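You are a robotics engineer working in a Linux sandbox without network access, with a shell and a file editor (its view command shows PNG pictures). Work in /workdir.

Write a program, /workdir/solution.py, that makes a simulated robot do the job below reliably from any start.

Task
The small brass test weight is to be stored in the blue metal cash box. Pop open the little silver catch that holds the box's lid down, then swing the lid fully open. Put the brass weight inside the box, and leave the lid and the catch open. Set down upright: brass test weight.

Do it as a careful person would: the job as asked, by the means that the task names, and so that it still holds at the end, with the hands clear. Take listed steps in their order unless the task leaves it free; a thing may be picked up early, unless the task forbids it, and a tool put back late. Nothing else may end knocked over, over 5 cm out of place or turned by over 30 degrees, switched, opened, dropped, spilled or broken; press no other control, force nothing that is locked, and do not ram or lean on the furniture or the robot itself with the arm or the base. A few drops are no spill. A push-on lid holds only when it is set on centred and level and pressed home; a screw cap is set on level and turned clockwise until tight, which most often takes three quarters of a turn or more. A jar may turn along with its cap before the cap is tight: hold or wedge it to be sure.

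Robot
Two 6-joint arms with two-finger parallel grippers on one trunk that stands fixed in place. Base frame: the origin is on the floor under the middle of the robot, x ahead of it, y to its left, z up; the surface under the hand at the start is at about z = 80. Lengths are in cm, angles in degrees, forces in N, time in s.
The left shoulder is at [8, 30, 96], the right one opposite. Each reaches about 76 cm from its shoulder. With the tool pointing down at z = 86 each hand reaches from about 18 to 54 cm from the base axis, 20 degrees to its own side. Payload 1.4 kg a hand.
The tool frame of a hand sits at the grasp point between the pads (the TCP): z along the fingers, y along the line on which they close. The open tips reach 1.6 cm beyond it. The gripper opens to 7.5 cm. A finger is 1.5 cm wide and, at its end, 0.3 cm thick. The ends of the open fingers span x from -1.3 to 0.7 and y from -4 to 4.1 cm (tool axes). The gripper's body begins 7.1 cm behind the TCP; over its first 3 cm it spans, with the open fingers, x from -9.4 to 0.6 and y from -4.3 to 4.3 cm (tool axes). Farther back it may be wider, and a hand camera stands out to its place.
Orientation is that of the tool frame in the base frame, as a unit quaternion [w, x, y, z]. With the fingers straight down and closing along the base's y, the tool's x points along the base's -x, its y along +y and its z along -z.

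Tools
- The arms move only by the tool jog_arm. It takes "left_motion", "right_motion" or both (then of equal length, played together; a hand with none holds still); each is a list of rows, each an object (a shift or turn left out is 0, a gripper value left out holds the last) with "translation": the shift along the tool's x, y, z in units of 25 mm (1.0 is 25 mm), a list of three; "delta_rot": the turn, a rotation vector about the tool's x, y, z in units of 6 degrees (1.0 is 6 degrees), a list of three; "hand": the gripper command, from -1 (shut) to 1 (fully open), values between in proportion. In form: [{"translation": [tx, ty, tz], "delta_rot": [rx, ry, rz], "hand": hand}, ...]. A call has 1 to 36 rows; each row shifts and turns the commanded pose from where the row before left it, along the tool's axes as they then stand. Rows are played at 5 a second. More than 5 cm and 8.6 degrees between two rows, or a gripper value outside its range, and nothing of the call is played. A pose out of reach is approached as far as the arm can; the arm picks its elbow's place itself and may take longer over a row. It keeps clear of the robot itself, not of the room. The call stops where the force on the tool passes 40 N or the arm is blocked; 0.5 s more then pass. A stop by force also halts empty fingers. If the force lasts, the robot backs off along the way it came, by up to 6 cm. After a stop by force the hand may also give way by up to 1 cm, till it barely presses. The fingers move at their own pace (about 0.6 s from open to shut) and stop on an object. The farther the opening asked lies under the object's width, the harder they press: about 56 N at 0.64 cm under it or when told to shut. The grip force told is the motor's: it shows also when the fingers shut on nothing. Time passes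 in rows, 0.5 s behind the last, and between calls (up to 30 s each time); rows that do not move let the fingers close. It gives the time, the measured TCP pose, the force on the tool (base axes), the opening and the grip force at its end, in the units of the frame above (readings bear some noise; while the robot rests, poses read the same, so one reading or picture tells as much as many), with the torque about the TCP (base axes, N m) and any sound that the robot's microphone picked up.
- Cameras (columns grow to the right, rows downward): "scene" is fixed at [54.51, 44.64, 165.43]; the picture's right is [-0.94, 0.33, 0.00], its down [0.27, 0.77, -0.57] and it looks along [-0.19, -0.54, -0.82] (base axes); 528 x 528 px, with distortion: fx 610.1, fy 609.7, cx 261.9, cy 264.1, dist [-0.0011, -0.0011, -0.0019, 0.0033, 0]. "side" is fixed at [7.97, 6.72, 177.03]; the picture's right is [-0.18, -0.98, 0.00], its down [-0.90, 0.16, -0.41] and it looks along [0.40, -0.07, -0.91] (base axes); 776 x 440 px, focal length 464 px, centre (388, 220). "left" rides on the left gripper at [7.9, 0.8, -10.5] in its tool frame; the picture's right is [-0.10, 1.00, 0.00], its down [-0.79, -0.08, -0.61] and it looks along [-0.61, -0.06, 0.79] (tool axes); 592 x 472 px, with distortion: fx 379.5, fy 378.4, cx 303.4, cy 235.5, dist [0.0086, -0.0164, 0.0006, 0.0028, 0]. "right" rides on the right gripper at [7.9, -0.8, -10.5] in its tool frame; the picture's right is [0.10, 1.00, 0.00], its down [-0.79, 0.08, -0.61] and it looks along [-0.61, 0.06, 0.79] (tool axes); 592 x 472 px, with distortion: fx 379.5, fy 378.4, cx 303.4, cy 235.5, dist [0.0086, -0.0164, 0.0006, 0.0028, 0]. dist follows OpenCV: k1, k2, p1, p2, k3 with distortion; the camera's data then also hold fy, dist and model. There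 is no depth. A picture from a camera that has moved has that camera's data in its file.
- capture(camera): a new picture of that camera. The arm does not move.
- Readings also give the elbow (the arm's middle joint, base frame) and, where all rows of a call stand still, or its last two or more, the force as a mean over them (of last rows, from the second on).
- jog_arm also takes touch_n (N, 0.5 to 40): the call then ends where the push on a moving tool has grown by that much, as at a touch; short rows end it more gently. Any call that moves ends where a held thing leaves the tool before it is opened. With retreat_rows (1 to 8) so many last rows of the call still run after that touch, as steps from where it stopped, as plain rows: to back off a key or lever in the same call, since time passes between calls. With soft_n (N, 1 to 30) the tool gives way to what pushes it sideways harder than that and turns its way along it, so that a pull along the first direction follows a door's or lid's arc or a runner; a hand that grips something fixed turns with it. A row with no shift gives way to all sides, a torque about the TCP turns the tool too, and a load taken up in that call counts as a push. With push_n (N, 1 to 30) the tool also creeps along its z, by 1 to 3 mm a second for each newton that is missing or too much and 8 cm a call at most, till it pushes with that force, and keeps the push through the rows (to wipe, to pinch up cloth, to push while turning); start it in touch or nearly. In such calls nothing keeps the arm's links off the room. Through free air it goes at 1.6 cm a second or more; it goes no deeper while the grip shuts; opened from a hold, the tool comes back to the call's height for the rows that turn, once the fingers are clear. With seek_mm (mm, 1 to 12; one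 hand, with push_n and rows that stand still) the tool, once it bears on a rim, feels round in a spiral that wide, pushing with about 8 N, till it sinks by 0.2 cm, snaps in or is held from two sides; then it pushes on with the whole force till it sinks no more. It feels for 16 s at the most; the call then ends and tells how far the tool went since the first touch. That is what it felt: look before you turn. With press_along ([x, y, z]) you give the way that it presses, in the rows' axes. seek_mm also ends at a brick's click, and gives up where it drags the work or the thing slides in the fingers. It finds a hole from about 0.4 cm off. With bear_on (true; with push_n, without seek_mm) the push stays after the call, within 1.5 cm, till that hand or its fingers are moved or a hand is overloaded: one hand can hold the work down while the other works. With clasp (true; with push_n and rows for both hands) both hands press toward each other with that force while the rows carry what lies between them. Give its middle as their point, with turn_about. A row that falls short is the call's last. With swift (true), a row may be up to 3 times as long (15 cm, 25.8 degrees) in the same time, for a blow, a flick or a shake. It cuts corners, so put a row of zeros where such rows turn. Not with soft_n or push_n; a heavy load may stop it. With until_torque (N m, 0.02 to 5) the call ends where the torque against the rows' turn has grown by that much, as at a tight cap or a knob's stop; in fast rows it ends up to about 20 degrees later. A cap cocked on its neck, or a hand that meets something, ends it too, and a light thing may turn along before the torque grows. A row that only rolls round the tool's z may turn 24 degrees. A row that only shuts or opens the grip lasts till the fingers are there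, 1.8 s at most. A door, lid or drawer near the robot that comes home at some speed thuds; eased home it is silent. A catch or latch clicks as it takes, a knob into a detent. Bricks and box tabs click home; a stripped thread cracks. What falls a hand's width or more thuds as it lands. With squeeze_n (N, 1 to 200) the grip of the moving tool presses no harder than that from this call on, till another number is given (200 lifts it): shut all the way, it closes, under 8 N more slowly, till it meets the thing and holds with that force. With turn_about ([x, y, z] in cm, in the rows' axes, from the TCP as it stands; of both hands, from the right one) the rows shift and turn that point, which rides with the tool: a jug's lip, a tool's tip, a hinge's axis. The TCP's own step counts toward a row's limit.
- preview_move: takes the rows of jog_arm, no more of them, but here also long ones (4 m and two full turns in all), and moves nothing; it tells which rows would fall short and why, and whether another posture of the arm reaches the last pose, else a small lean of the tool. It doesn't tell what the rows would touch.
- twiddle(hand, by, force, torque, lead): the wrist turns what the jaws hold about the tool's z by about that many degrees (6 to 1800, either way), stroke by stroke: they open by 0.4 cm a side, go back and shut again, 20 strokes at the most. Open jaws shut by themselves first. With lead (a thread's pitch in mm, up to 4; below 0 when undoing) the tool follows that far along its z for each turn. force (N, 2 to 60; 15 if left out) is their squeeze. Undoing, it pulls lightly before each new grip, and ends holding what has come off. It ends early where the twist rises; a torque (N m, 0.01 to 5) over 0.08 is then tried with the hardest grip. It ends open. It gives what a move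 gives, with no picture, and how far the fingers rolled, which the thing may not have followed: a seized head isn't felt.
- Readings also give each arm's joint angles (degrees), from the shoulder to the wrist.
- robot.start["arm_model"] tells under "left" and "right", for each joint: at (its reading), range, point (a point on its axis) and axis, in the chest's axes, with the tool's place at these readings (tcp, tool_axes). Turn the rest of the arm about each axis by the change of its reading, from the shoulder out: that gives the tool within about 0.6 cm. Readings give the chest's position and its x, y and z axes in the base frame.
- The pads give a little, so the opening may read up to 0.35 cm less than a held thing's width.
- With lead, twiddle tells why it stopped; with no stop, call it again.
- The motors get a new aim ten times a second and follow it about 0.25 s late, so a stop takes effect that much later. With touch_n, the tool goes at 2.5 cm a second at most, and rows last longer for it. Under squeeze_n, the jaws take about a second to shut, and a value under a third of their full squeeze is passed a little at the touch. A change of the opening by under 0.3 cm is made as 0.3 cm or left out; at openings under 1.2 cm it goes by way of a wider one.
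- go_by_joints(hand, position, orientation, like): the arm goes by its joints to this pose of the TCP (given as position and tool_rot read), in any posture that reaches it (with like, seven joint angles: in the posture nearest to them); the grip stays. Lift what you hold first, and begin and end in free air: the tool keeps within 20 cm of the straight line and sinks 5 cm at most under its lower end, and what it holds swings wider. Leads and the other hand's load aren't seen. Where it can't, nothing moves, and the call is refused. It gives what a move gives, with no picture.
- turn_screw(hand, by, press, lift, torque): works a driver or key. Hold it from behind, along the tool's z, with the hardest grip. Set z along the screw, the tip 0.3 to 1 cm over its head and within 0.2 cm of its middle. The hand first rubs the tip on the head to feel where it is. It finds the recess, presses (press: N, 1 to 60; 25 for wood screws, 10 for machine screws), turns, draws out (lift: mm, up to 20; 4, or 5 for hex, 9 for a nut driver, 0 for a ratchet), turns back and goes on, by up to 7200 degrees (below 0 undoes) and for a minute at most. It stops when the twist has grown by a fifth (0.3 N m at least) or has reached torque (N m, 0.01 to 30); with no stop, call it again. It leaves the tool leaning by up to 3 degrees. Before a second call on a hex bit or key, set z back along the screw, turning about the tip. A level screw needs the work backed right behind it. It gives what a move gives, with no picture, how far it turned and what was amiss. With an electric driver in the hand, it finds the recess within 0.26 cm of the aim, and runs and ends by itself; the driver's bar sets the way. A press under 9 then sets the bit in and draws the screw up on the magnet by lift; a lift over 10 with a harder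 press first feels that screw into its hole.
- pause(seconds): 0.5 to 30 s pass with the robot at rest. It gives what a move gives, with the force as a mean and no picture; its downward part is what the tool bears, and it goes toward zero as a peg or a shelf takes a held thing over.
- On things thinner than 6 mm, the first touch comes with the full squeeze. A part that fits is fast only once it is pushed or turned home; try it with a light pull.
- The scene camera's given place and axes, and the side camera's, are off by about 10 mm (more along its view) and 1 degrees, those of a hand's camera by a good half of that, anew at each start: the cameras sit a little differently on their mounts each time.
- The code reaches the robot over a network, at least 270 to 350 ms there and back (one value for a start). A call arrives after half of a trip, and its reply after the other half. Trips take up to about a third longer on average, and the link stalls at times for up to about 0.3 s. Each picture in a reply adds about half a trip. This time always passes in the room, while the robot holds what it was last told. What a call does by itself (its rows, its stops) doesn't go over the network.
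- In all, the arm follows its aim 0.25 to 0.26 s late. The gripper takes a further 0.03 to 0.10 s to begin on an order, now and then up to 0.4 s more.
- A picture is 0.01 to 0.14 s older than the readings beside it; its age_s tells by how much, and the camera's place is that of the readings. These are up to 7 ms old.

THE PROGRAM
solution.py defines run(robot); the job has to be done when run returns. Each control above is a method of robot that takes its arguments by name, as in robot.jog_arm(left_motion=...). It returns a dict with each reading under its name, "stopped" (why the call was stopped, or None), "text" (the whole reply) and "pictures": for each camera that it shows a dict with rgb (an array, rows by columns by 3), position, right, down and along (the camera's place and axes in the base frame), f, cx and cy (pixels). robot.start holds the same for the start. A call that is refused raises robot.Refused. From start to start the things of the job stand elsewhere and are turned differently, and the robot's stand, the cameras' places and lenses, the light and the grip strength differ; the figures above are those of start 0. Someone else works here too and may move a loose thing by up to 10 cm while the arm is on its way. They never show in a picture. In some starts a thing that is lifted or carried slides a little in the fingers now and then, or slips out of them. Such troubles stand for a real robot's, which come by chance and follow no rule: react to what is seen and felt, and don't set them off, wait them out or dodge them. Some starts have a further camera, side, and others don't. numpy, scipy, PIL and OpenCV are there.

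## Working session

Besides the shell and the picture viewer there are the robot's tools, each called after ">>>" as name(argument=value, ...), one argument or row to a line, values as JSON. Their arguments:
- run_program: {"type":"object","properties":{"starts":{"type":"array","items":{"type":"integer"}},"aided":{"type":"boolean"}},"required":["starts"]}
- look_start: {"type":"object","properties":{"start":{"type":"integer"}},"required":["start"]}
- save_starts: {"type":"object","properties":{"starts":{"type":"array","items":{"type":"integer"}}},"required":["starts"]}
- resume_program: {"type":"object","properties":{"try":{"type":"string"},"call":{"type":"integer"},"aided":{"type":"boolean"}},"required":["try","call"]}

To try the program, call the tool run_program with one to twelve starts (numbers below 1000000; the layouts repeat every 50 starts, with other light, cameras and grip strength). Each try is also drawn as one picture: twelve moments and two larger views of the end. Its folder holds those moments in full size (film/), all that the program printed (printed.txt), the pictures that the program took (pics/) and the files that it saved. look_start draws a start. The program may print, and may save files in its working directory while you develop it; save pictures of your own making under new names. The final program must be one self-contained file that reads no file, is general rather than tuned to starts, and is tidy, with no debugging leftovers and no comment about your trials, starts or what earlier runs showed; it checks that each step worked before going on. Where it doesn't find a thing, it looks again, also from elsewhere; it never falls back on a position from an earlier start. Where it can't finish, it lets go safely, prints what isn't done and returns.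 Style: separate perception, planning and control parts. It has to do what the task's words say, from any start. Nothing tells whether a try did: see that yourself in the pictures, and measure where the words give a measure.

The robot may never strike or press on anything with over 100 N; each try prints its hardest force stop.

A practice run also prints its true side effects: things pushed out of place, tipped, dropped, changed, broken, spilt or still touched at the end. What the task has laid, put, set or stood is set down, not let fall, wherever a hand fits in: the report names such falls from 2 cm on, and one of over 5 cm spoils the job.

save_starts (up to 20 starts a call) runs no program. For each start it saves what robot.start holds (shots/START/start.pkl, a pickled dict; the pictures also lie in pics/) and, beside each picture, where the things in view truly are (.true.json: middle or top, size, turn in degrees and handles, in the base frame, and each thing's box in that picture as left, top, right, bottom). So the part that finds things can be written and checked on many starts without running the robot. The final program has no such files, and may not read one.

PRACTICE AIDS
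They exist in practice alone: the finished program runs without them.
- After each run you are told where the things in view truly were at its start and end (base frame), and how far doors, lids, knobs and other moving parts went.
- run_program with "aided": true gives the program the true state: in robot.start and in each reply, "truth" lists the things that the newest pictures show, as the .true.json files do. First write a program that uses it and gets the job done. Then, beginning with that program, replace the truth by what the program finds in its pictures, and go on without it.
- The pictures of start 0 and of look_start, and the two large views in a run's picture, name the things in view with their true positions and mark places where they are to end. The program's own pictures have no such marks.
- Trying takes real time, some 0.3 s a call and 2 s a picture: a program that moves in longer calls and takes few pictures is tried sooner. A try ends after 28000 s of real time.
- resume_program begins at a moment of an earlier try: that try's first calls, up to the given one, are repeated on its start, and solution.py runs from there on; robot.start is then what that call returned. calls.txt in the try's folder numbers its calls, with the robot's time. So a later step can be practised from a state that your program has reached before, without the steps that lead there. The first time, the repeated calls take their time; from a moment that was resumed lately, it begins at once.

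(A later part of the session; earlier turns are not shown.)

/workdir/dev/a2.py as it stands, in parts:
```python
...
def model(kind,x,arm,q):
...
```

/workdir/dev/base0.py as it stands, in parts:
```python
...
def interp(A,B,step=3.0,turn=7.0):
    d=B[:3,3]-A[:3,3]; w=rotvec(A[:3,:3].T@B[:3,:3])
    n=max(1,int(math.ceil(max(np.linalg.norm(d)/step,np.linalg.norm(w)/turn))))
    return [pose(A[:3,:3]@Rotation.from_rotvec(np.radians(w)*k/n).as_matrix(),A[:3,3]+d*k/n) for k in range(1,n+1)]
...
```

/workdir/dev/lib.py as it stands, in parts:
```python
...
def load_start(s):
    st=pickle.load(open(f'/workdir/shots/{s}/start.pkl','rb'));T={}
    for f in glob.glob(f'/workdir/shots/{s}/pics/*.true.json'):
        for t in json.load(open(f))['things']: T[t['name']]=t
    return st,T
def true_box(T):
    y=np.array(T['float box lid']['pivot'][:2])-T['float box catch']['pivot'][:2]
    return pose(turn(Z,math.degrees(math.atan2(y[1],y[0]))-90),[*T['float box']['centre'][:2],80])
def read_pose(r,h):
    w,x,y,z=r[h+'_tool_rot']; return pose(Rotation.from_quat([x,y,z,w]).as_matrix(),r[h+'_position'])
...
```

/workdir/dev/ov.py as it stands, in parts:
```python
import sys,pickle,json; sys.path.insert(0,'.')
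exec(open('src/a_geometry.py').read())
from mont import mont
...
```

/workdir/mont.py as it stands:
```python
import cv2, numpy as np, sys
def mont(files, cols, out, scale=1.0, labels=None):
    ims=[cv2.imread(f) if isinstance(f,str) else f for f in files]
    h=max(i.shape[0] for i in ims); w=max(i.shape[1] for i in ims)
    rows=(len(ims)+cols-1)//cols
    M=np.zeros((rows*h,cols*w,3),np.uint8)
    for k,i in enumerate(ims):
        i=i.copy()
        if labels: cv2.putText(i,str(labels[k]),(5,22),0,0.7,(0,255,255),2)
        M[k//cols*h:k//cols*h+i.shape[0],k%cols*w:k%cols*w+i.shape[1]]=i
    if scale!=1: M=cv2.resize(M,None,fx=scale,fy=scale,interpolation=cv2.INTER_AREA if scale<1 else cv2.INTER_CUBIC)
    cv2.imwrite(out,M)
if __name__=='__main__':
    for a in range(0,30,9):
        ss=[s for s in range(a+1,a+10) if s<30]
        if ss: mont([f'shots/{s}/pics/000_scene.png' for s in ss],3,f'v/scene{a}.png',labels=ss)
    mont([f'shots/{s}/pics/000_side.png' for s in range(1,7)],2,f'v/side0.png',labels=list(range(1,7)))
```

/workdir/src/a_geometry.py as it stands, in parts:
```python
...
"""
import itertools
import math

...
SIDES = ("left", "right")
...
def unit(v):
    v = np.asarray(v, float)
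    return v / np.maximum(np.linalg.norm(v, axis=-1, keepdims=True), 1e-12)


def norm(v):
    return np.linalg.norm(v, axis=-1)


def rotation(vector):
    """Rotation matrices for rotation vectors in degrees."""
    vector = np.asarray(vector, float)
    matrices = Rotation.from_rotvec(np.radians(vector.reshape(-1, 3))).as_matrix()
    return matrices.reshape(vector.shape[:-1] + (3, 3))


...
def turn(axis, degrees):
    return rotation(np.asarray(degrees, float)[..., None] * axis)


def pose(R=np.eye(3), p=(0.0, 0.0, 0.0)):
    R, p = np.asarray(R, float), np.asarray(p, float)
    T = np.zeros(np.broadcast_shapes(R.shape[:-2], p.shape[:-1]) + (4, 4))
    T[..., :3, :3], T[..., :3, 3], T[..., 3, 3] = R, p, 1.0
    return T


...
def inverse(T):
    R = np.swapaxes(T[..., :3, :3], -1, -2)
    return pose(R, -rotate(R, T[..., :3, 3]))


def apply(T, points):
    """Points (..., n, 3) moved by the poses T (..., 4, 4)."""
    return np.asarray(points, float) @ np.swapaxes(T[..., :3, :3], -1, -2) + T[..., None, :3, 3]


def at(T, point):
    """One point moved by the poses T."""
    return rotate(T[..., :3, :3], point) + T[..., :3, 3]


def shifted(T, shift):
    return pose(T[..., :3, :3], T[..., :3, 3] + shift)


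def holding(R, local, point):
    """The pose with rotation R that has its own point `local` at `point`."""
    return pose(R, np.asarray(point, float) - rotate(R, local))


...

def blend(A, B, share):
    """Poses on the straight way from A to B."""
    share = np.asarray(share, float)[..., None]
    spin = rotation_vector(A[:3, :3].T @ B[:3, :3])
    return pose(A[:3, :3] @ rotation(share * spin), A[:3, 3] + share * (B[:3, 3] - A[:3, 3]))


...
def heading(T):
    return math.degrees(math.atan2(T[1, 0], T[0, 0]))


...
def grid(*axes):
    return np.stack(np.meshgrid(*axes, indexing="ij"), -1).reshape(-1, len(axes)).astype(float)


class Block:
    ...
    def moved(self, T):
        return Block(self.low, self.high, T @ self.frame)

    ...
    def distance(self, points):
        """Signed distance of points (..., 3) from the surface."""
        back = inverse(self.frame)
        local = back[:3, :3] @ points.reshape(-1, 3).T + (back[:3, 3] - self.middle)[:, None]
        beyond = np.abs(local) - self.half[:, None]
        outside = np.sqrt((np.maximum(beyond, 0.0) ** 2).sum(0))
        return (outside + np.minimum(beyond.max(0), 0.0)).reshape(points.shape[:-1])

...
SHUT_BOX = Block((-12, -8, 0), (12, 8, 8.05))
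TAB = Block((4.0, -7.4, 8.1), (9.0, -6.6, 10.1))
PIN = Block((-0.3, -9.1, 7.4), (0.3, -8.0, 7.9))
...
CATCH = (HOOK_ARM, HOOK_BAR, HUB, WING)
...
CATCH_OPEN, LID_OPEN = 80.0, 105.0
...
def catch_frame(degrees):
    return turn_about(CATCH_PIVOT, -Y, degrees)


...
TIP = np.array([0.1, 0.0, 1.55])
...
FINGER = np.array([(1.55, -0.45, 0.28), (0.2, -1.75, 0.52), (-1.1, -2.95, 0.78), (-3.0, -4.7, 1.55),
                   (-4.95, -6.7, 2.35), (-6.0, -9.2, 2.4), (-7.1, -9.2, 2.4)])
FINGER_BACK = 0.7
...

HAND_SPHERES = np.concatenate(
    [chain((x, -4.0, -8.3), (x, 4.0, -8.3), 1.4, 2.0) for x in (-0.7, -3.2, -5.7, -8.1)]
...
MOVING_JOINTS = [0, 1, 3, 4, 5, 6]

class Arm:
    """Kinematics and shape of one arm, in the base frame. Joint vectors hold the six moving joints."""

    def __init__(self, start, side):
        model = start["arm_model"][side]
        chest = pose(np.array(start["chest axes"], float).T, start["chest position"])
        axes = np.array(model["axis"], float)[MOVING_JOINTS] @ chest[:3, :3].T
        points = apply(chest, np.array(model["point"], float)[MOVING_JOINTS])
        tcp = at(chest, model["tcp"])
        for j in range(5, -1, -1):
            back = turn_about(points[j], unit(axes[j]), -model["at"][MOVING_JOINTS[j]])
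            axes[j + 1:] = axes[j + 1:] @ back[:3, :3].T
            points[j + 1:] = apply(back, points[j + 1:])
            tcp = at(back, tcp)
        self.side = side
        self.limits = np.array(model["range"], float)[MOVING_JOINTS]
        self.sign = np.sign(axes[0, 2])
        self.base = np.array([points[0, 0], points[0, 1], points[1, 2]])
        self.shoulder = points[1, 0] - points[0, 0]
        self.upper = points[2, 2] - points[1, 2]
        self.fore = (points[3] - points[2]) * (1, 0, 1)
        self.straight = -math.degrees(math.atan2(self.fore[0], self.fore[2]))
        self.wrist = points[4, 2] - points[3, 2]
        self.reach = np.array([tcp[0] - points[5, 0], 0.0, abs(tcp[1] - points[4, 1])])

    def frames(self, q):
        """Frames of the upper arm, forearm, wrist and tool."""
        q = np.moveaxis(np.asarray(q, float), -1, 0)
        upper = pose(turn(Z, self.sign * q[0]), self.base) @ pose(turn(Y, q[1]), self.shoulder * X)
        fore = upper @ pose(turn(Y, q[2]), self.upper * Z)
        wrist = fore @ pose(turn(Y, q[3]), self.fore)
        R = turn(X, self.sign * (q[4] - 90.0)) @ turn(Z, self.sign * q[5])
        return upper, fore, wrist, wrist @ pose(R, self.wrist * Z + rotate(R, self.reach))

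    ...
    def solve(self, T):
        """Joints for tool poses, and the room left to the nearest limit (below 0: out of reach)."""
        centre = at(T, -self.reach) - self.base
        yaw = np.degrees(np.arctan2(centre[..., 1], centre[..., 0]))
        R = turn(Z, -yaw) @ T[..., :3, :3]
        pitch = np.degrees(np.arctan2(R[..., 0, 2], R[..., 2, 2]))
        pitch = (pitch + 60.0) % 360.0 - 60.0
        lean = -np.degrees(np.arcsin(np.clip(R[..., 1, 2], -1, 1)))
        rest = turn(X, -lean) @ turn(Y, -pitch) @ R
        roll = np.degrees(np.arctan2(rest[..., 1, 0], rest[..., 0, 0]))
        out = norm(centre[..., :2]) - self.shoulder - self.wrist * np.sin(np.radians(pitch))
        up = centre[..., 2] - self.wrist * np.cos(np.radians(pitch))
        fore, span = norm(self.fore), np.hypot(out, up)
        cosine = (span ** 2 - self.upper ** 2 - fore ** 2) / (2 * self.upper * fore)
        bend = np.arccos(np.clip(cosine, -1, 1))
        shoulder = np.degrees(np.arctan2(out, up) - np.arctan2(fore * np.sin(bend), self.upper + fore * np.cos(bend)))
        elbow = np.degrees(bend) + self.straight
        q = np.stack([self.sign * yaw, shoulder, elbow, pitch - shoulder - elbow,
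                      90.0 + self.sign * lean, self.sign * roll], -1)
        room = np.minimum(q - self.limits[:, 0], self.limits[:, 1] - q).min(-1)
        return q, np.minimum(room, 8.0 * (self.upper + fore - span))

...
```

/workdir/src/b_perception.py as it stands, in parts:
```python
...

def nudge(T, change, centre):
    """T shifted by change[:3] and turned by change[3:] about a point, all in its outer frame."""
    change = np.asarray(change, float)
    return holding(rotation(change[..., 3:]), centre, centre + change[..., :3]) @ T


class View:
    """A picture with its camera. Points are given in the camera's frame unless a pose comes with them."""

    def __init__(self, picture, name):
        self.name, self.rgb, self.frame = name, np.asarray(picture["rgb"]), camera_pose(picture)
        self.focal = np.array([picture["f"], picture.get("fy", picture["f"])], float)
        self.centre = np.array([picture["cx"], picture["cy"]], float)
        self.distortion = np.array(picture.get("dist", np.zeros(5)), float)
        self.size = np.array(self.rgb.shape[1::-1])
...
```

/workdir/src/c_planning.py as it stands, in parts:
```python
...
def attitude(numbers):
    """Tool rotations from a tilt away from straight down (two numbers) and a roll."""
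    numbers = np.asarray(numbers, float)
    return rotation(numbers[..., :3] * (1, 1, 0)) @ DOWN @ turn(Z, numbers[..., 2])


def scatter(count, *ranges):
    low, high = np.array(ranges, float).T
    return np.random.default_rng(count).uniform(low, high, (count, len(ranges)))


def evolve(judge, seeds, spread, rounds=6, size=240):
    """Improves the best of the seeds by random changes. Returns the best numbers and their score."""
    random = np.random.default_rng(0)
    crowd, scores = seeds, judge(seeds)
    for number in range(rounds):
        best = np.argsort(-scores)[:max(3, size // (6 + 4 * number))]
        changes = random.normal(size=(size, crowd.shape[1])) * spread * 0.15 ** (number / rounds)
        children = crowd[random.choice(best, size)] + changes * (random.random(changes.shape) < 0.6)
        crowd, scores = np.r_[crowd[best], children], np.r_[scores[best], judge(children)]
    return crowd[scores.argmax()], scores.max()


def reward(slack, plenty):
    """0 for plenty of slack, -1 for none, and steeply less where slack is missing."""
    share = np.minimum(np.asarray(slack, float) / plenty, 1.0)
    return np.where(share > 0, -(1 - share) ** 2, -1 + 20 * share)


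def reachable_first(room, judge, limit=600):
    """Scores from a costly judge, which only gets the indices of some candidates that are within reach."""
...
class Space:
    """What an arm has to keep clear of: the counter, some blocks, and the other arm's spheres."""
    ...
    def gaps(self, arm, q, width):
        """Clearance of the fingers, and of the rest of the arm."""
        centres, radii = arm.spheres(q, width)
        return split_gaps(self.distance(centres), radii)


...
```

```bash
cd /workdir; cat > dev/a3.py <<'E'
from lib import *
import matplotlib; matplotlib.use('Agg'); import matplotlib.pyplot as plt
E
python3 dev/a3.py; cat > dev/a3.py <<'E'
from lib import *
for s in (3,14,34):
    st,B,log,looks=pickle.load(open(f'runs/007_start{s}/data.pkl','rb'))
    for h in SIDES:
        arm=Arm(st,h);prev=arm.solve(read_pose(st,h))[0];rows=[];pm=prev
        for l in log:
            if l[0]!=h: continue
            qa=arm.solve(l[1])[0];qm=arm.solve(l[2])[0]
            rows.append((qa[-1]-prev,qm-qa[-1],qm-pm,np.array(l[3])[MOVING_JOINTS]-qm,len(qa)));prev=qa[-1];pm=qm
        if s==3 and h=='right':
            for r in rows[:27]: print('cmd',r[0].round(1),'lag',r[1],'moved',r[2].round(1),'j-ik',r[3].round(1))
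        d=np.array([r[0] for r in rows]);lag=np.array([r[1] for r in rows]);big=np.array([r[4]>3 for r in rows])
        for name,m in (('short',~big),('long',big)):
            print(s,h,name,'pos',np.array([lag[m&(d[:,j]>1),j].mean() for j in range(6)]),'neg',np.array([lag[m&(d[:,j]<-1),j].mean() for j in range(6)]),'sd',np.array([lag[m&(d[:,j]>1),j].std() for j in range(6)]))
E
python3 dev/a3.py 2>/dev/null
```

```text
3 left short pos [-0.41 -0.55 -0.48 -0.55 -0.73 -0.49] neg [0.23 1.21 0.54 0.46  nan 0.25] sd [0.15 0.43 0.7  0.49 0.18 0.39]
3 left long pos [-0.35 -0.39 -0.82  0.06 -0.54 -0.54] neg [0.03 0.78 0.15 0.39 0.03 0.28] sd [0.17 0.34 0.15 0.08 0.07 0.13]
cmd [  0.  -11.7  -6.9  18.6   0.    0. ] lag [ 0.16  0.9  -0.4   0.3  -0.    0.05] moved [  0.2 -10.8  -7.3  18.9  -0.    0.1] j-ik [-0.  -0.   0.  -0.  -0.1 -0. ]
cmd [ 53.8  -2.2  15.1 -39.2  42.1  51.9] lag [-0.09  0.57 -0.19 -0.   -0.72 -0.46] moved [ 53.6  -2.5  15.3 -39.5  41.4  51.4] j-ik [ 0.  -0.1  0.  -0.   0.   0. ]
cmd [-0.2  0.2  0.  -0.4 -0.1 -0.3] lag [ 0.04  0.29 -0.05 -0.18 -0.63 -0.22] moved [-0.1 -0.1  0.2 -0.6 -0.  -0. ] j-ik [-0.   0.  -0.   0.1  0.1  0. ]
cmd [-0.5  0.3  0.7 -1.3 -0.2 -0.5] lag [-0.03  0.08 -0.4   0.1  -0.49 -0.18] moved [-0.5  0.1  0.3 -1.  -0.1 -0.5] j-ik [ 0.  -0.1  0.1 -0.   0.1  0. ]
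cmd [ 0.1 -0.2 -0.2  0.5  0.1  0.1] lag [-0.12  0.23 -0.2  -0.32 -0.53 -0.3 ] moved [ 0.  -0.  -0.   0.1  0.   0. ] j-ik [ 0.  -0.   0.1 -0.1  0.1  0. ]
cmd [-0.   0.4 -0.2 -0.2 -0.  -0. ] lag [-0.08 -0.13  0.03 -0.15 -0.51 -0.24] moved [ 0.  0. -0. -0.  0.  0.] j-ik [-0.   0.   0.1 -0.1  0.1 -0. ]
cmd [  1.4   8.3 -15.9  25.6  -8.8  40. ] lag [-0.17 -0.58  0.4  -0.23  0.38 -0.22] moved [  1.3   7.8 -15.5  25.5  -8.   40. ] j-ik [-0.1 -0.1  0.1  0.  -0.1  0. ]
cmd [-0.4 -1.1  1.5 -0.6 -0.1 -0.4] lag [-0.04  0.62 -0.93  0.45  0.4   0.18] moved [-0.2  0.1  0.1  0.  -0.  -0. ] j-ik [-0.  -0.   0.  -0.1 -0.  -0.1]
cmd [-1.2  0.8 -2.   0.5 -0.2 -1.4] lag [-0.03 -0.19  0.33  0.15  0.34  0.24] moved [-1.2  0.  -0.8  0.2 -0.3 -1.3] j-ik [ 0.  -0.   0.  -0.   0.  -0.1]
cmd [-0.2  0.1 -0.4  0.2 -0.  -0.2] lag [ 0.14 -0.35  0.41 -0.2   0.45  0.42] moved [-0.  -0.1 -0.4 -0.1  0.1 -0.1] j-ik [-0.   0.1 -0.1  0.1 -0.  -0.1]
cmd [ 0.1  0.4  0.5 -0.8  0.   0.1] lag [ 0.03 -0.43 -0.2   0.43  0.44  0.3 ] moved [ 0.   0.3 -0.1 -0.2  0.   0. ] j-ik [-0.1 -0.   0.   0.  -0.  -0. ]
cmd [ -47.3   -8.2   15.9  -21.4  -70.  -121.7] lag [ 0.11  0.87 -0.7   0.68  0.51  0.24] moved [ -47.2   -6.9   15.4  -21.1  -69.9 -121.7] j-ik [ 0.  -0.1  0.1 -0.1 -0.   0.1]
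cmd [-0.3  0.7 -0.1 -0.5 -0.1 -0.4] lag [ 0.2   0.02 -0.39  0.54  0.7   0.64] moved [-0.2 -0.1  0.2 -0.6  0.1  0.1] j-ik [ 0.   0.1 -0.2  0.2 -0.1 -0.2]
cmd [ 0.   0.3 -0.6  0.3  0.   0.1] lag [ 0.16 -0.08 -0.32  0.64  0.68  0.47] moved [ 0.   0.2 -0.5  0.4 -0.  -0.1] j-ik [ 0.  -0.1  0.2 -0.1 -0.  -0. ]
cmd [-2.   0.1  1.4 -0.  -0.8 -2.4] lag [ 0.19 -0.28 -1.37  0.55  0.61  0.46] moved [-2.  -0.1  0.3 -0.1 -0.9 -2.4] j-ik [ 0.  0. -0. -0.  0.  0.]
cmd [-0.8  0.6  1.1 -1.2 -0.3 -0.9] lag [ 0.34 -0.43 -0.8   0.78  0.68  0.7 ] moved [-0.6  0.5  1.7 -1.  -0.2 -0.7] j-ik [ 0.  -0.   0.1 -0.  -0.   0. ]
cmd [ 41.7 -27.3   8.    0.3  47.4  68.1] lag [-0.28  0.46  0.93 -0.8  -0.52 -0.47] moved [ 41.1 -26.4   9.8  -1.3  46.3  66.9] j-ik [-0.  -0.  -0.   0.   0.1  0.1]
cmd [ 0.1  0.4 -0.5  0.1  0.   0.1] lag [-0.36  0.11  0.99 -0.79 -0.49 -0.47] moved [-0.   0.  -0.5  0.1  0.1  0. ] j-ik [-0.  -0.1 -0.1  0.1  0.   0. ]
cmd [ 0.7  0.6  0.1 -0.6  0.5  0.5] lag [-0.53 -0.29  0.45 -0.14 -0.66 -0.49] moved [ 0.5  0.2 -0.4  0.   0.3  0.5] j-ik [ 0.1 -0.  -0.1  0.   0.2  0. ]
cmd [ 0.6  1.7 -0.2 -1.4  0.4  0.4] lag [-0.3  -0.36  0.51  0.59 -0.48 -0.36] moved [ 0.8  1.6 -0.2 -0.7  0.5  0.6] j-ik [-0.   0.  -0.   0.  -0.1 -0. ]
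cmd [-0.6  0.7 -1.1  0.4 -0.4 -0.5] lag [-0.09 -0.37  0.42  0.23 -0.36 -0.13] moved [-0.4  0.7 -1.2  0.  -0.3 -0.2] j-ik [ 0.1 -0.   0.   0.   0.1  0.1]
cmd [-48.4  33.5 -12.8  13.6 -62.3 -45.9] lag [ 0.08 -0.16 -0.2   0.1   0.51  0.15] moved [-48.2  33.7 -13.4  13.5 -61.4 -45.6] j-ik [-0.   0.1 -0.2  0.2 -0.  -0.1]
cmd [-0.2  2.2 -2.6  0.7 -0.  -0.3] lag [ 0.17 -0.59  0.62 -0.33  0.58  0.4 ] moved [-0.1  1.8 -1.8  0.2  0.1 -0.1] j-ik [-0.   0.1 -0.1  0.1 -0.1 -0.2]
cmd [ 0.   1.  -1.6  0.6  0.   0. ] lag [ 0.14 -0.55  0.5  -0.3   0.51  0.25] moved [-0.   1.1 -1.7  0.6 -0.1 -0.1] j-ik [-0.   0.1 -0.   0.  -0.  -0. ]
cmd [-2.1  0.9 -2.2  4.1 -0.2 -3.5] lag [ 0.07 -0.59  0.23  0.2   0.67  0.12] moved [-2.2  0.8 -2.5  4.6 -0.  -3.6] j-ik [-0.  0. -0.  0. -0.  0.]
cmd [ 0.  -0.   1.2 -1.2  0.   0.1] lag [ 0.04 -0.46 -0.7   0.52  0.6   0.07] moved [ 0.   0.1  0.2 -0.9 -0.1 -0. ] j-ik [-0.   0.1 -0.2  0.2  0.1  0. ]
cmd [57.3 -8.8 -3.  -6.5 89.5 70. ] lag [-0.2  -0.12  0.07  0.62 -0.72 -0.21] moved [57.1 -8.5 -2.3 -6.5 88.1 69.8] j-ik [-0.   0.1 -0.1  0.1  0.   0. ]
3 right short pos [-0.46 -0.83 -0.42 -0.6  -0.64 -0.39] neg [0.1  0.51 0.63 0.42  nan 0.29] sd [0.09 0.35 0.52 0.61 0.05 0.29]
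3 right long pos [-0.19 -0.37 -0.11 -0.15 -0.62 -0.41] neg [0.04 0.38 0.21 0.35 0.44 0.2 ] sd [0.06 0.47 0.59 0.41 0.11 0.18]
14 left short pos [-0.2  -0.99 -0.09 -0.7  -0.28 -0.22] neg [0.34 0.76 1.02 0.18 0.38 0.59] sd [0.12 0.45 0.42 0.17 0.1  0.2 ]
14 left long pos [-0.27 -0.41 -0.1  -0.1  -0.41 -0.37] neg [ 0.13 -0.33  0.35  0.29  0.44  0.08] sd [0.08 0.28 0.03 0.38 0.08 0.16]
14 right short pos [-0.21 -0.57 -0.33  0.19 -0.19 -0.42] neg [0.16 0.21 0.46 0.46 0.52 0.13] sd [0.08 0.29 0.28 0.77 0.12 0.13]
14 right long pos [-0.19 -0.57 -0.13  0.04 -0.36 -0.32] neg [ 0.23  0.71 -0.08  0.78  0.55 -0.02] sd [0.14 0.17 0.39 0.31 0.08 0.17]
34 left short pos [-0.25 -0.61 -0.58 -0.01 -0.47 -0.3 ] neg [ 0.2   0.8  -0.17  0.5    nan  0.41] sd [0.08 0.21 0.54 0.19 0.08 0.15]
34 left long pos [-0.27 -0.54 -0.44 -0.01 -0.53 -0.26] neg [ 0.11  0.48 -0.06  0.74  0.33  0.21] sd [0.11 0.23 0.25 0.13 0.13 0.28]
34 right short pos [-0.24 -0.44 -0.54 -0.88 -0.32  0.14] neg [0.36 0.66 0.52 0.17 0.63 0.79] sd [0.28 0.24 0.26 0.48 0.35 0.29]
34 right long pos [-0.28 -0.15 -0.28 -0.06 -0.46 -0.17] neg [ 0.39  0.45  0.29 -0.56  0.38  0.76] sd [0.2  0.4  0.38 0.33 0.21 0.34]Traceback (most recent call last):
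  File "/workdir/dev/a3.py", line 2, in <module>
    import matplotlib; matplotlib.use('Agg'); import matplotlib.pyplot as plt
    ^^^^^^^^^^^^^^^^^
ModuleNotFoundError: No module named 'matplotlib'
```

```bash
cd /workdir; python3 - <<'E'
s=open('src/a_geometry.py').read()
s=s.replace("import itertools\n","import copy\nimport itertools\n")
s=s.replace('''class Arm:
    """Kinematics and shape of one arm, in the base frame. Joint vectors hold the six moving joints."""
''','''class Arm:
    """Kinematics and shape of one arm, in the base frame. Joint vectors hold the readings of the six moving joints."""
''')
s=s.replace('''        self.reach = np.array([tcp[0] - points[5, 0], 0.0, abs(tcp[1] - points[4, 1])])

''','''        self.reach = np.array([tcp[0] - points[5, 0], 0.0, abs(tcp[1] - points[4, 1])])
        self.offsets, self.seat = np.zeros(6), np.eye(4)

    def corrected(self, errors):
        """The same arm with six joint offsets, and a shift and a turn of the whole arm."""
        arm = copy.copy(self)
        arm.offsets, arm.seat = errors[:6], nudge(np.eye(4), errors[6:], self.base)
        return arm

''')
s=s.replace('''        q = np.moveaxis(np.asarray(q, float), -1, 0)
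        upper = pose(turn(Z, self.sign * q[0]), self.base) @''','''        q = np.moveaxis(q + self.offsets, -1, 0)
        upper = self.seat @ pose(turn(Z, self.sign * q[0]), self.base) @''')
s=s.replace('''        centre = at(T, -self.reach) - self.base
''','''        T = inverse(self.seat) @ T
        centre = at(T, -self.reach) - self.base
''')
s=s.replace('''self.sign * roll], -1)
''','''self.sign * roll], -1) - self.offsets
''')
s=s.replace('''def blend(A, B, share):''','''def nudge(T, change, centre):
    """T shifted by change[:3] and turned by change[3:] about a point, all in its outer frame."""
    change = np.asarray(change, float)
    return holding(rotation(change[..., 3:]), centre, centre + change[..., :3]) @ T


def blend(A, B, share):''')
s=s.replace('''HAND_SPHERES = np''','''def fingertip_skin(spacing=0.33, length=4.4):
    """Points all over the ends of the shut fingers."""
    points = []
    for z in np.arange(TIP[2], TIP[2] - length, -spacing):
        slant, thick = (np.interp(-z, -FINGER[:, 0], FINGER[:, k]) for k in (1, 2))
        xs = np.linspace(slant, FINGER_BACK, min(8, 2 + round((FINGER_BACK - slant) / spacing / 1.5)))
        ys = np.linspace(-thick, thick, 2 + round(1.5 * thick / spacing))[1:-1]
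        points += [(x, y, z) for x in xs for y in (-thick, thick)] + [(x, y, z) for x in xs[[0, -1]] for y in ys]
    return np.array(points)


SKIN = fingertip_skin()
HAND_SPHERES = np''')
open('src/a_geometry.py','w').write(s)
s=open('src/b_perception.py').read()
s=s.replace(s[s.index("def nudge("):s.index("class View:")],"")
open('src/b_perception.py','w').write(s)
E
cat > src/d_catch.py <<'E'


# ---- The catch ----

class CatchModel:
    """Tells how far fingers that move past the shut box turn its catch."""

    ANGLES = np.linspace(0.0, CATCH_OPEN, 31)
    LOW, CELL, SHAPE = np.array([-5.0, -11.0, 2.6]), 0.1, np.array([72, 36, 66])
    LONGEST_JUMP = 6

    def __init__(self):
        cells = self.LOW + self.CELL * grid(*[np.arange(n) + 0.5 for n in self.SHAPE])
        self.blocked = np.zeros(len(cells), np.int32)
        for bit, angle in enumerate(self.ANGLES):
            for block in CATCH:
                self.blocked[block.moved(catch_frame(angle)).distance(cells) < 0] |= 1 << bit
        self.blocked[np.minimum(SHUT_BOX.distance(cells), PIN.distance(cells)) < 0] = (1 << len(self.ANGLES)) - 1

    def push(self, angle, rotations, places):
        """The catch's angle after each of the places (..., steps, 3) of the TCP, and whether the tool gets there."""
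        skin = np.rint(SKIN @ np.swapaxes(rotations, -1, -2) / self.CELL).astype(np.int32)
        places = np.floor((places - self.LOW) / self.CELL).astype(np.int32)
        index = np.full(places.shape[:-2], round(angle / self.ANGLES[1]))
        going, angles, reached = np.ones(index.shape, bool), [], []
        for step in range(places.shape[-2]):
            cell = 0
            for axis, size in enumerate(self.SHAPE):
                cell = cell * int(size) + np.clip(skin[..., axis] + places[..., step, axis, None], 0, int(size) - 1)
            free = (~np.bitwise_or.reduce(self.blocked[cell], -1) & ((1 << len(self.ANGLES)) - 1)) >> index
            jump = np.log2(np.maximum(free & -free, 1)).astype(int)
            going = going & (free > 0) & (jump <= (self.LONGEST_JUMP if step else 0))
            index = index + jump * going
            angles.append(self.ANGLES[index])
            reached.append(going)
        return np.stack(angles, -1), np.stack(reached, -1)


class Stroke:
    """A straight push of the shut fingers on the catch, in the box's frame."""

    def __init__(self, side, start, way, length, angle, score):
        self.side, self.start, self.way, self.length, self.angle, self.score = side, start, way, length, angle, score
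        self.hover = shifted(start, -HOVER * way)


HOVER = 1.5
WOBBLES = 0.2 * np.r_[[np.zeros(3)], grid((-1, 1), (-1, 1), (-1, 1))]


def plan_stroke(model, arm, box, angle, space, now):
    """The push that turns the catch farthest from this angle, even if the fingers are a little off."""
    travel = np.arange(-2.1, 4.0, 0.15)

    def strokes(numbers):
        slope, drift = np.radians(numbers[:, 6]), np.radians(numbers[:, 7])
        way = np.c_[-np.cos(slope) * np.cos(drift), np.sin(drift), -np.sin(slope) * np.cos(drift)]
        R = box[:3, :3].T @ attitude(numbers)
        return holding(R, TIP, numbers[:, 3:6]), way

    def outcome(T, way):
        places = T[:, None, None, :3, 3] + WOBBLES[:, None] + travel[:, None] * way[:, None, None]
        angles, reached = model.push(angle, T[:, None, :3, :3], places)
        useful = np.where(reached & (angles < angles[..., -1:]), travel + 0.15, travel[0]).max(-1)
        return angles, np.minimum(np.quantile(useful, 0.8, axis=1) + 0.2, travel[-1])

    def judge(numbers):
        T, way = strokes(numbers)
        room = np.minimum(*(arm.solve(box @ shifted(T, s * way))[1] for s in (travel[0] - HOVER, 1.0)))

        def score(chosen):
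            angles, end = outcome(T[chosen], way[chosen])
            marks = np.stack([np.full(len(chosen), travel[0] - HOVER), end + 0.5], 1)
            q, ends = arm.solve(box @ shifted(T[chosen, None], marks[..., None] * way[chosen, None]))
            fingers, rest = space.gaps(arm, q, 0.0)
            strain = np.maximum(np.diff(angles) - 5.5, 0).sum(-1).mean(-1)
            return ((angles[..., -1].mean(-1) - 0.15 * strain) / 4 - way[chosen, 2]
                    + 2 * reward(np.minimum(ends.min(-1), room[chosen]) - 2, 8.0)
                    + 2 * reward(rest.min(-1) - 0.7, 1.5) + 2 * reward(fingers[:, 0] - 0.5, 1.0)
                    - 0.006 * norm(q[:, 0] - now))
        return reachable_first(room - 2, score, 900)

    seeds = scatter(30000, (-75, 75), (-85, 45), (-180, 180), (0, 1), (0, 1), (0, 1), (10, 85), (-12, 12))
    spots = np.where(seeds[:, 3:4] < 0.5, (0.5, -8.6, 8.6), (0.3, -9.8, 6.0))
    seeds[:, 3:6] = apply(catch_frame(angle), spots) + 0.35 * np.random.default_rng(0).normal(size=spots.shape)
    seeds = seeds[(attitude(seeds)[:, :, 2] @ box[:3, 1]) > -0.65]
    numbers, score = evolve(judge, seeds, np.array([10, 10, 20, 0.35, 0.35, 0.35, 10, 8]), rounds=8, size=150)
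    T, way = strokes(numbers[None])
    angles, end = outcome(T, way)
    return Stroke(arm.side, shifted(T[0], travel[0] * way[0]), way[0], end[0] - travel[0], angles[0, :, -1], score)
E
cat > dev/t_catch.py <<'E'
from lib import *
t=time.time();model=CatchModel();print(len(SKIN),time.time()-t)
# experiment check
R=np.stack([np.array([0,-1,.0])-unit([0,.5,-1])*(unit([0,.5,-1])@[0,-1,0]),np.zeros(3),unit([0,.5,-1])],1);R[:,0]=unit(R[:,0]);R[:,1]=np.cross(R[:,2],R[:,0])
tips=np.array([[-1.5,-9.26,7.9],[-1.52,-9.25,7.62],[-1.77,-9.26,7.06],[-2.07,-9.28,6.64],[-2.29,-9.34,6.17],[-2.56,-9.34,5.8],[-2.73,-9.33,5.44],[-2.85,-9.34,5.17]])
print(model.push(37.8,R,tips-R@[0,0,1.55]),'true 37.8 38.4 43.8 50.3 55.9 62.7 67.9 71.6')
for s in map(int,sys.argv[1:]):
    st,T=load_start(s);B=true_box(T);space=Space([SHUT_BOX.moved(B),TAB.moved(B)])
    print(s,B[:2,3],round(heading(B)))
    for h in SIDES:
        arm=Arm(st,h);now=arm.solve(read_pose(st,h))[0];a=0
        for k in range(2):
            t=time.time();p=plan_stroke(model,arm,B,a,space,now)
            if p.score<-100: break
            print('  ',h[0],f'{p.score:.1f}',p.angle.round(),'tip',at(p.start,TIP)+2.1*p.way,'way',p.way,f'len {p.length:.1f} z',p.start[:3,2],'x',p.start[:3,0],f'{time.time()-t:.1f}s');a=np.median(p.angle);now=arm.solve(B@p.start)[0]
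            if a>78:break
E
python3 dev/t_catch.py 0 4 9 10 14 29 33 36
```

```text
298 0.687394380569458
(array([37.33, 37.33, 40.  , 53.33, 58.67, 66.67, 72.  , 77.33]), array([ True,  True,  True,  True,  True,  True,  True,  True])) true 37.8 38.4 43.8 50.3 55.9 62.7 67.9 71.6
0 [44.6 -3.2] -89
   l 18.2 [80. 80. 80. 80. 80. 72. 77. 72. 77.] tip [-0.13 -9.9   5.75] way [-0.92 -0.07 -0.37] len 2.8 z [ 0.39  0.29 -0.87] x [-0.87 -0.2  -0.46] 2.1s
   r 18.9 [80. 80. 80. 80. 80. 80. 80. 80. 80.] tip [ 0.1  -9.87  5.59] way [-0.97  0.18 -0.16] len 3.7 z [-0.03  0.3  -0.95] x [ 0.96 -0.27 -0.12] 1.9s
4 [63.4  2.5] 11
   l 12.0 [56. 59. 53. 45. 59. 61. 53. 40. 53.] tip [ 0.29 -8.4   9.08] way [-0.83 -0.18 -0.52] len 5.0 z [ 0.78 -0.31 -0.54] x [-0.62 -0.43 -0.66] 1.9s
   l 16.9 [67. 69. 69. 67. 67. 69. 67. 61. 61.] tip [-2.66 -8.74  6.5 ] way [-0.04 -0.07 -1.  ] len 1.7 z [ 0.84 -0.06 -0.53] x [-0.52 -0.33 -0.79] 1.9s
   r 17.9 [77. 80. 67. 80. 67. 75. 80. 75. 80.] tip [-0.05 -9.86  6.27] way [-0.96 -0.02 -0.29] len 3.2 z [ 0.65  0.62 -0.44] x [-0.55 -0.01 -0.83] 1.9s
   r 20.9 [80. 80. 80. 80. 80. 80. 80. 80. 80.] tip [-3.3  -8.53  6.27] way [-0.17  0.12 -0.98] len 2.2 z [ 0.56  0.68 -0.48] x [-0.63 -0.04 -0.78] 1.9s
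9 [ 54.5 -12.7] 99
   l 9.2 [45. 45. 53. 43. 45. 40. 51. 32. 43.] tip [ 0.36 -9.62  8.91] way [-0.88  0.26 -0.39] len 4.7 z [-0.35 -0.74 -0.57] x [-0.68  0.62 -0.39] 1.7s
   l 12.3 [45. 45. 45. 45. 45. 45. 45. 45. 45.] tip [-1.93 -7.52  7.97] way [-0.05 -0.02 -1.  ] len 0.2 z [-0.44 -0.72 -0.53] x [-0.65  0.67 -0.36] 2.2s
   r 14.3 [67. 59. 56. 56. 64. 67. 56. 48. 61.] tip [ 0.64 -8.93  8.91] way [-0.87 -0.01 -0.49] len 6.0 z [ 0.42 -0.41 -0.81] x [-0.91 -0.18 -0.38] 2.2s
   r 17.0 [67. 61. 64. 67. 67. 67. 67. 64. 64.] tip [-2.93 -8.96  5.98] way [-0.34  0.04 -0.94] len 1.4 z [ 0.35 -0.38 -0.86] x [-0.93 -0.1  -0.34] 2.0s
10 [ 58.6 -18.1] 83
   l -0.5 [0. 0. 0. 0. 0. 0. 0. 0. 0.] tip [ 1.44 -6.95  9.07] way [-0.33  0.22 -0.92] len 0.2 z [-0.63 -0.73 -0.24] x [ 0.63 -0.3  -0.72] 0.7s
   l 0.1 [0. 0. 0. 0. 0. 0. 0. 0. 0.] tip [ 1.44 -6.95  9.07] way [-0.33  0.22 -0.92] len 0.2 z [-0.63 -0.73 -0.24] x [ 0.63 -0.3  -0.72] 0.8s
   r 13.1 [53. 59. 43. 53. 59. 56. 56. 48. 53.] tip [ 0.18 -9.17  8.81] way [-0.87 -0.05 -0.49] len 4.9 z [ 0.31 -0.61 -0.73] x [-0.85  0.17 -0.5 ] 2.5s
   r 16.7 [61. 64. 64. 64. 64. 67. 64. 64. 67.] tip [-2.74 -8.99  7.54] way [-0.26 -0.29 -0.92] len 3.6 z [ 0.5  -0.33 -0.8 ] x [-0.86 -0.3  -0.41] 1.9s
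14 [53.7 -8. ] -166
   l 18.1 [80. 80. 75. 80. 80. 80. 72. 77. 80.] tip [ 0.35 -9.66  6.05] way [-0.96  0.27  0.03] len 6.0 z [-0.64  0.73 -0.22] x [ 0.75  0.56 -0.35] 2.2s
   r 18.4 [80. 77. 75. 77. 75. 80. 80. 80. 80.] tip [ 0.19 -9.9   5.87] way [-0.98  0.13 -0.15] len 4.1 z [-0.57  0.28 -0.77] x [ 0.61  0.77 -0.18] 2.0s
29 [ 58.3 -12.4] 110
   l 4.4 [24. 27. 32. 27. 24. 21. 24. 19. 19.] tip [-0.7  -8.38  8.46] way [-0.56  0.41 -0.72] len 2.5 z [-0.72 -0.46 -0.52] x [ 0.68 -0.57 -0.46] 2.3s
   l 7.3 [24. 29. 32. 24. 24. 24. 24. 24. 24.] tip [-0.87 -8.02  9.05] way [-0.14 -0.02 -0.99] len 1.3 z [-0.75 -0.43 -0.51] x [ 0.66 -0.59 -0.48] 2.2s
   r 13.6 [56. 56. 53. 56. 59. 56. 53. 59. 59.] tip [-0.35 -8.91  9.  ] way [-0.79 -0.21 -0.57] len 6.0 z [-0.26 -0.54 -0.8 ] x [ 0.96 -0.05 -0.28] 2.2s
   r 16.1 [59. 61. 64. 61. 61. 61. 61. 61. 61.] tip [-3.5  -9.16  7.36] way [-0.25 -0.28 -0.93] len 2.9 z [-0.34 -0.49 -0.8 ] x [ 0.94 -0.19 -0.28] 1.8s
33 [56.8 -7.1] 94
   l 10.7 [48. 53. 53. 45. 51. 48. 53. 40. 45.] tip [-0.12 -8.95  9.14] way [-0.83  0.06 -0.55] len 4.9 z [-0.55 -0.59 -0.59] x [ 0.83 -0.38 -0.4 ] 2.0s
   l 13.2 [48. 48. 56. 48. 48. 48. 53. 48. 48.] tip [-2.5  -8.33  8.07] way [-0.44 -0.09 -0.89] len 1.2 z [-0.63 -0.5  -0.6 ] x [ 0.77 -0.5  -0.39] 2.0s
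   r 13.5 [56. 59. 61. 56. 59. 59. 59. 51. 59.] tip [-0.33 -8.92  8.51] way [-0.88 -0.01 -0.48] len 4.8 z [ 0.58 -0.43 -0.69] x [-0.81 -0.44 -0.4 ] 2.1s
   r 16.2 [61. 61. 59. 59. 61. 64. 64. 61. 64.] tip [-3.19 -9.14  6.32] way [-0.27 -0.11 -0.96] len 1.5 z [ 0.47 -0.4  -0.78] x [-0.87 -0.32 -0.36] 2.0s
36 [62.4 -0.8] 52
   l 1.5 [ 0. 27.  0.  0.  0.  0. 27.  0.  0.] tip [ 0.28 -7.79  9.76] way [-0.3  -0.13 -0.95] len 1.5 z [ 0.6  -0.62 -0.5 ] x [-0.78 -0.59 -0.2 ] 0.8s
   l 2.2 [ 0.  0.  0.  0.  0. 24. 24.  0.  0.] tip [ 0.35 -7.77  9.81] way [-0.29 -0.12 -0.95] len 1.6 z [ 0.57 -0.63 -0.53] x [-0.77 -0.64 -0.08] 0.7s
   r 14.1 [69. 72. 61. 56. 61. 69. 67. 51. 61.] tip [-0.   -8.59  8.67] way [-0.91 -0.02 -0.42] len 5.6 z [ 0.86 -0.03 -0.52] x [-0.47 -0.45 -0.75] 1.9s
   r 20.4 [80. 80. 80. 80. 80. 80. 80. 80. 80.] tip [-2.84 -8.96  6.65] way [-0.1   0.09 -0.99] len 2.6 z [ 0.93  0.16 -0.32] x [-0.32  0.79 -0.52] 1.8s
```

```bash
cd /workdir; python3 - <<'E'
s=open('src/d_catch.py').read()
s=s.replace('''        slope, drift = np.radians(numbers[:, 6]), np.radians(numbers[:, 7])
        way = np.c_[-np.cos(slope) * np.cos(drift), np.sin(drift), -np.sin(slope) * np.cos(drift)]
        R = box[:3, :3].T @ attitude(numbers)
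        return holding(R, TIP, numbers[:, 3:6]), way
''','''        return holding(box[:3, :3].T @ attitude(numbers), TIP, numbers[:, 3:6]), unit(numbers[:, 6:])
''')
a=s.index("    seeds = scatter(30000");b=s.index("    T, way = strokes(numbers[None])")
s=s[:a]+'''    random = np.random.default_rng(0)
    turns = scatter(30000, (-75, 75), (-85, 45), (-180, 180))
    pointing = attitude(turns)[:, :, 2] @ box[:3, :3]
    turns, pointing = turns[pointing[:, 1] > -0.6], pointing[pointing[:, 1] > -0.6]
    results = []
    for spot in ((0.6, -8.6, 8.7), (0.4, -9.9, 6.1)):
        spots = at(catch_frame(angle), spot) + 0.35 * random.normal(size=turns.shape)
        slope = np.radians(random.uniform(0.5 * angle, 50 + 0.6 * angle, len(turns)))
        ways = np.c_[-np.cos(slope), np.minimum(pointing[:, 1], 0) * np.sin(slope), -np.sin(slope)]
        seeds = np.c_[turns, spots, unit(ways) + 0.12 * random.normal(size=turns.shape)]
        results.append(evolve(judge, seeds, np.array([10, 10, 20] + [0.35] * 3 + [0.15] * 3), rounds=8, size=130))
    numbers, score = max(results, key=lambda result: result[1])
'''+s[b:]
s=s.replace("reachable_first(room - 2, score, 900)","reachable_first(room - 2, score, 700)")
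open('src/d_catch.py','w').write(s)
E
sed -i 's/range(2):/range(3):/; s/if a>78:break/if a>78 or a<30:break/' dev/t_catch.py; python3 dev/t_catch.py 9 10 29 33 12 25 19 36
```

```text
298 0.8184800148010254
(array([37.33, 37.33, 40.  , 53.33, 58.67, 66.67, 72.  , 77.33]), array([ True,  True,  True,  True,  True,  True,  True,  True])) true 37.8 38.4 43.8 50.3 55.9 62.7 67.9 71.6
9 [ 54.5 -12.7] 99
   l 8.7 [51. 53. 53. 35. 51. 51. 53. 32. 48.] tip [ 0.19 -8.41  9.32] way [-0.83 -0.13 -0.54] len 5.4 z [-0.67 -0.46 -0.58] x [ 0.7  -0.65 -0.3 ] 3.2s
   l 13.7 [51. 56. 59. 51. 51. 51. 51. 51. 51.] tip [-1.88 -9.01  8.27] way [-0.4   0.03 -0.92] len 1.3 z [-0.74 -0.39 -0.55] x [ 0.64 -0.64 -0.42] 3.0s
   l 13.8 [51. 56. 56. 51. 51. 51. 51. 51. 51.] tip [-2.07 -8.74  8.41] way [-0.09 -0.36 -0.93] len 1.3 z [-0.7  -0.42 -0.58] x [ 0.67 -0.67 -0.32] 3.1s
   r 14.2 [64. 61. 53. 61. 64. 61. 53. 56. 64.] tip [ 0.36 -8.61  8.99] way [-0.81 -0.17 -0.57] len 6.0 z [ 0.47 -0.33 -0.82] x [-0.87 -0.3  -0.39] 3.5s
   r 17.9 [75. 77. 80. 61. 61. 77. 77. 61. 61.] tip [ -0.95 -10.32   6.61] way [-0.26 -0.26 -0.93] len 3.9 z [ 0.52 -0.37 -0.77] x [-0.85 -0.15 -0.5 ] 3.2s
   r 19.9 [75. 80. 80. 75. 75. 75. 75. 75. 75.] tip [ -1.82 -10.69   6.21] way [-0.08 -0.28 -0.96] len 2.1 z [ 0.49 -0.38 -0.79] x [-0.87 -0.13 -0.48] 2.7s
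10 [ 58.6 -18.1] 83
   l -3.2 [0. 0. 0. 0. 0. 0. 0. 0. 0.] tip [ 1.6  -7.37  9.47] way [-0.83  0.24 -0.51] len 0.2 z [-0.74 -0.56 -0.39] x [ 0.6 -0.8 -0. ] 0.8s
   r 13.2 [61. 61. 53. 40. 61. 61. 53. 35. 61.] tip [ 0.59 -8.21  9.31] way [-0.75 -0.36 -0.56] len 5.9 z [ 0.67 -0.39 -0.64] x [-0.65  0.13 -0.75] 3.2s
   r 17.3 [72. 77. 77. 61. 61. 77. 77. 64. 75.] tip [ -0.63 -10.28   6.91] way [-0.09 -0.27 -0.96] len 4.0 z [ 0.56 -0.36 -0.74] x [-0.82 -0.12 -0.56] 3.1s
   r 19.6 [75. 75. 75. 75. 75. 75. 75. 75. 75.] tip [-1.81 -9.75  5.6 ] way [ 0.06 -0.06 -1.  ] len 0.2 z [ 0.53 -0.38 -0.76] x [-0.84 -0.13 -0.52] 3.1s
29 [ 58.3 -12.4] 110
   l 5.4 [32. 32. 43. 29. 32. 29. 35. 24. 27.] tip [ 0.5  -8.62  9.27] way [-0.85  0.21 -0.49] len 4.7 z [-0.77 -0.29 -0.56] x [ 0.46 -0.87 -0.17] 3.2s
   l 9.2 [32. 37. 40. 32. 32. 32. 32. 32. 32.] tip [-0.96 -8.44  8.9 ] way [-0.33  0.01 -0.95] len 1.3 z [-0.8  -0.25 -0.54] x [ 0.46 -0.84 -0.29] 3.1s
   l 9.2 [32. 37. 37. 32. 32. 32. 32. 32. 32.] tip [-0.98 -8.47  8.89] way [-0.36  0.11 -0.93] len 1.3 z [-0.81 -0.24 -0.53] x [ 0.46 -0.82 -0.34] 3.0s
   r 13.1 [53. 53. 53. 53. 56. 56. 53. 53. 53.] tip [ 0.14 -8.83  9.59] way [-0.74 -0.14 -0.66] len 5.9 z [-0.26 -0.61 -0.75] x [ 0.97 -0.15 -0.21] 2.9s
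   r 15.7 [61. 59. 61. 61. 61. 56. 61. 61. 59.] tip [-3.11 -9.13  7.48] way [-0.41 -0.31 -0.85] len 3.0 z [-0.19 -0.52 -0.83] x [ 0.98 -0.13 -0.14] 2.9s
   r 16.3 [61. 61. 61. 61. 61. 61. 61. 61. 61.] tip [-2.95 -8.54  7.1 ] way [-0.05 -0.05 -1.  ] len 0.2 z [-0.2  -0.53 -0.82] x [ 0.98 -0.15 -0.14] 3.2s
33 [56.8 -7.1] 94
   l 10.4 [53. 53. 53. 45. 53. 51. 53. 40. 48.] tip [ 0.44 -8.48  9.43] way [-0.87 -0.07 -0.49] len 5.8 z [-0.54 -0.56 -0.62] x [ 0.82 -0.51 -0.26] 3.6s
   l 14.4 [53. 53. 53. 53. 53. 56. 59. 53. 53.] tip [-2.56 -8.74  8.67] way [-0.06 -0.18 -0.98] len 1.4 z [-0.65 -0.5  -0.58] x [ 0.74 -0.58 -0.33] 4.1s
   l 14.5 [53. 53. 53. 56. 53. 59. 53. 53. 53.] tip [-2.98 -8.66  8.54] way [ 0.03 -0.22 -0.98] len 1.2 z [-0.66 -0.5  -0.57] x [ 0.75 -0.54 -0.38] 4.3s
   r 14.1 [61. 59. 59. 56. 64. 61. 53. 51. 61.] tip [ 0.26 -8.52  8.87] way [-0.77 -0.21 -0.6 ] len 5.1 z [ 0.73 -0.28 -0.62] x [-0.67 -0.46 -0.58] 3.3s
   r 16.4 [64. 61. 64. 61. 64. 61. 64. 59. 61.] tip [-2.4  -8.75  7.95] way [-0.04 -0.24 -0.97] len 3.4 z [ 0.65 -0.31 -0.69] x [-0.75 -0.38 -0.53] 3.5s
   r 16.7 [61. 61. 72. 61. 61. 61. 75. 61. 61.] tip [ -0.96 -10.42   6.68] way [-0.13 -0.2  -0.97] len 1.6 z [ 0.64 -0.36 -0.68] x [-0.76 -0.42 -0.49] 3.3s
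12 [54.6 -6.6] 82
   l 11.6 [53. 53. 51. 45. 53. 53. 56. 43. 53.] tip [-0.3  -8.39  9.11] way [-0.72 -0.34 -0.6 ] len 5.1 z [-0.59 -0.48 -0.65] x [ 0.77 -0.58 -0.27] 3.8s
   l 14.4 [53. 56. 59. 53. 53. 53. 53. 53. 53.] tip [-2.3  -8.87  7.42] way [-0.06 -0.3  -0.95] len 0.9 z [-0.66 -0.43 -0.62] x [ 0.73 -0.56 -0.4 ] 2.6s
   l 14.5 [53. 56. 59. 53. 53. 53. 53. 53. 53.] tip [-2.4  -8.99  7.42] way [-0.17 -0.15 -0.97] len 1.0 z [-0.57 -0.52 -0.63] x [ 0.81 -0.48 -0.34] 2.8s
   r 15.3 [67. 61. 53. 72. 69. 61. 53. 69. 69.] tip [ 0.29 -8.48  8.98] way [-0.81 -0.15 -0.56] len 6.0 z [ 0.83 -0.05 -0.55] x [-0.53 -0.38 -0.76] 3.7s
   r 19.9 [77. 80. 77. 80. 77. 77. 77. 77. 77.] tip [ -1.3  -10.21   5.83] way [ 0.09 -0.27 -0.96] len 3.0 z [ 0.6  -0.2  -0.77] x [-0.78 -0.34 -0.52] 3.7s
   r 20.5 [77. 80. 80. 80. 80. 77. 77. 77. 77.] tip [ -1.42 -10.46   5.72] way [-0.05 -0.25 -0.97] len 2.6 z [ 0.46 -0.32 -0.83] x [-0.88 -0.29 -0.38] 3.7s
25 [ 57.5 -16.1] 76
   l 0.2 [0. 0. 3. 0. 0. 0. 0. 0. 0.] tip [ 1.01 -7.89  9.56] way [-0.24 -0.06 -0.97] len 0.2 z [-0.64 -0.66 -0.4 ] x [ 0.76 -0.62 -0.19] 1.2s
   r 15.1 [64. 64. 64. 59. 67. 61. 64. 53. 61.] tip [ 0.11 -8.73  8.69] way [-0.78 -0.12 -0.61] len 5.8 z [ 0.66 -0.24 -0.71] x [-0.74 -0.35 -0.57] 3.3s
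   r 19.6 [69. 77. 77. 77. 77. 80. 80. 72. 80.] tip [ -0.53 -10.34   6.04] way [ 0.03 -0.27 -0.96] len 2.7 z [ 0.72 -0.22 -0.66] x [-0.69 -0.09 -0.72] 3.2s
   r 20.5 [80. 80. 77. 77. 77. 80. 77. 80. 77.] tip [ -1.04 -10.5    5.81] way [-0.24 -0.14 -0.96] len 2.2 z [ 0.69 -0.25 -0.68] x [-0.72 -0.12 -0.69] 3.1s
19 [58.  -9.3] 130
   l 17.3 [80. 80. 80. 80. 80. 67. 77. 67. 77.] tip [ -0.29 -10.43   5.92] way [-0.89  0.27 -0.37] len 3.6 z [-0.84 -0.01 -0.55] x [ 0.02  1.   -0.04] 3.3s
   r 13.7 [61. 56. 53. 56. 59. 56. 53. 51. 61.] tip [ 0.01 -8.59  9.36] way [-0.78 -0.18 -0.6 ] len 5.7 z [-0.32 -0.57 -0.76] x [ 0.94 -0.26 -0.21] 3.1s
   r 15.7 [61. 61. 61. 56. 61. 61. 61. 56. 59.] tip [-3.08 -8.67  7.92] way [-0.17 -0.38 -0.91] len 3.1 z [-0.42 -0.48 -0.77] x [ 0.9  -0.29 -0.32] 2.7s
   r 16.3 [61. 61. 61. 61. 61. 61. 61. 61. 61.] tip [-3.36 -8.35  7.51] way [ 0.01 -0.02 -1.  ] len 0.2 z [-0.42 -0.5  -0.75] x [ 0.9  -0.31 -0.3 ] 2.7s
36 [62.4 -0.8] 52
   l 1.2 [ 0.  0.  0.  0.  0. 45.  0.  0.  0.] tip [-0.24 -7.95 10.03] way [-0.65 -0.1  -0.75] len 0.2 z [ 0.7  -0.59 -0.39] x [-0.71 -0.63 -0.31] 1.1s
   r 17.9 [80. 77. 72. 80. 80. 77. 75. 80. 80.] tip [-0.26 -8.88  8.62] way [-0.83 -0.06 -0.56] len 6.0 z [ 0.96 -0.01 -0.29] x [-0.05  0.98 -0.21] 2.8s
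```

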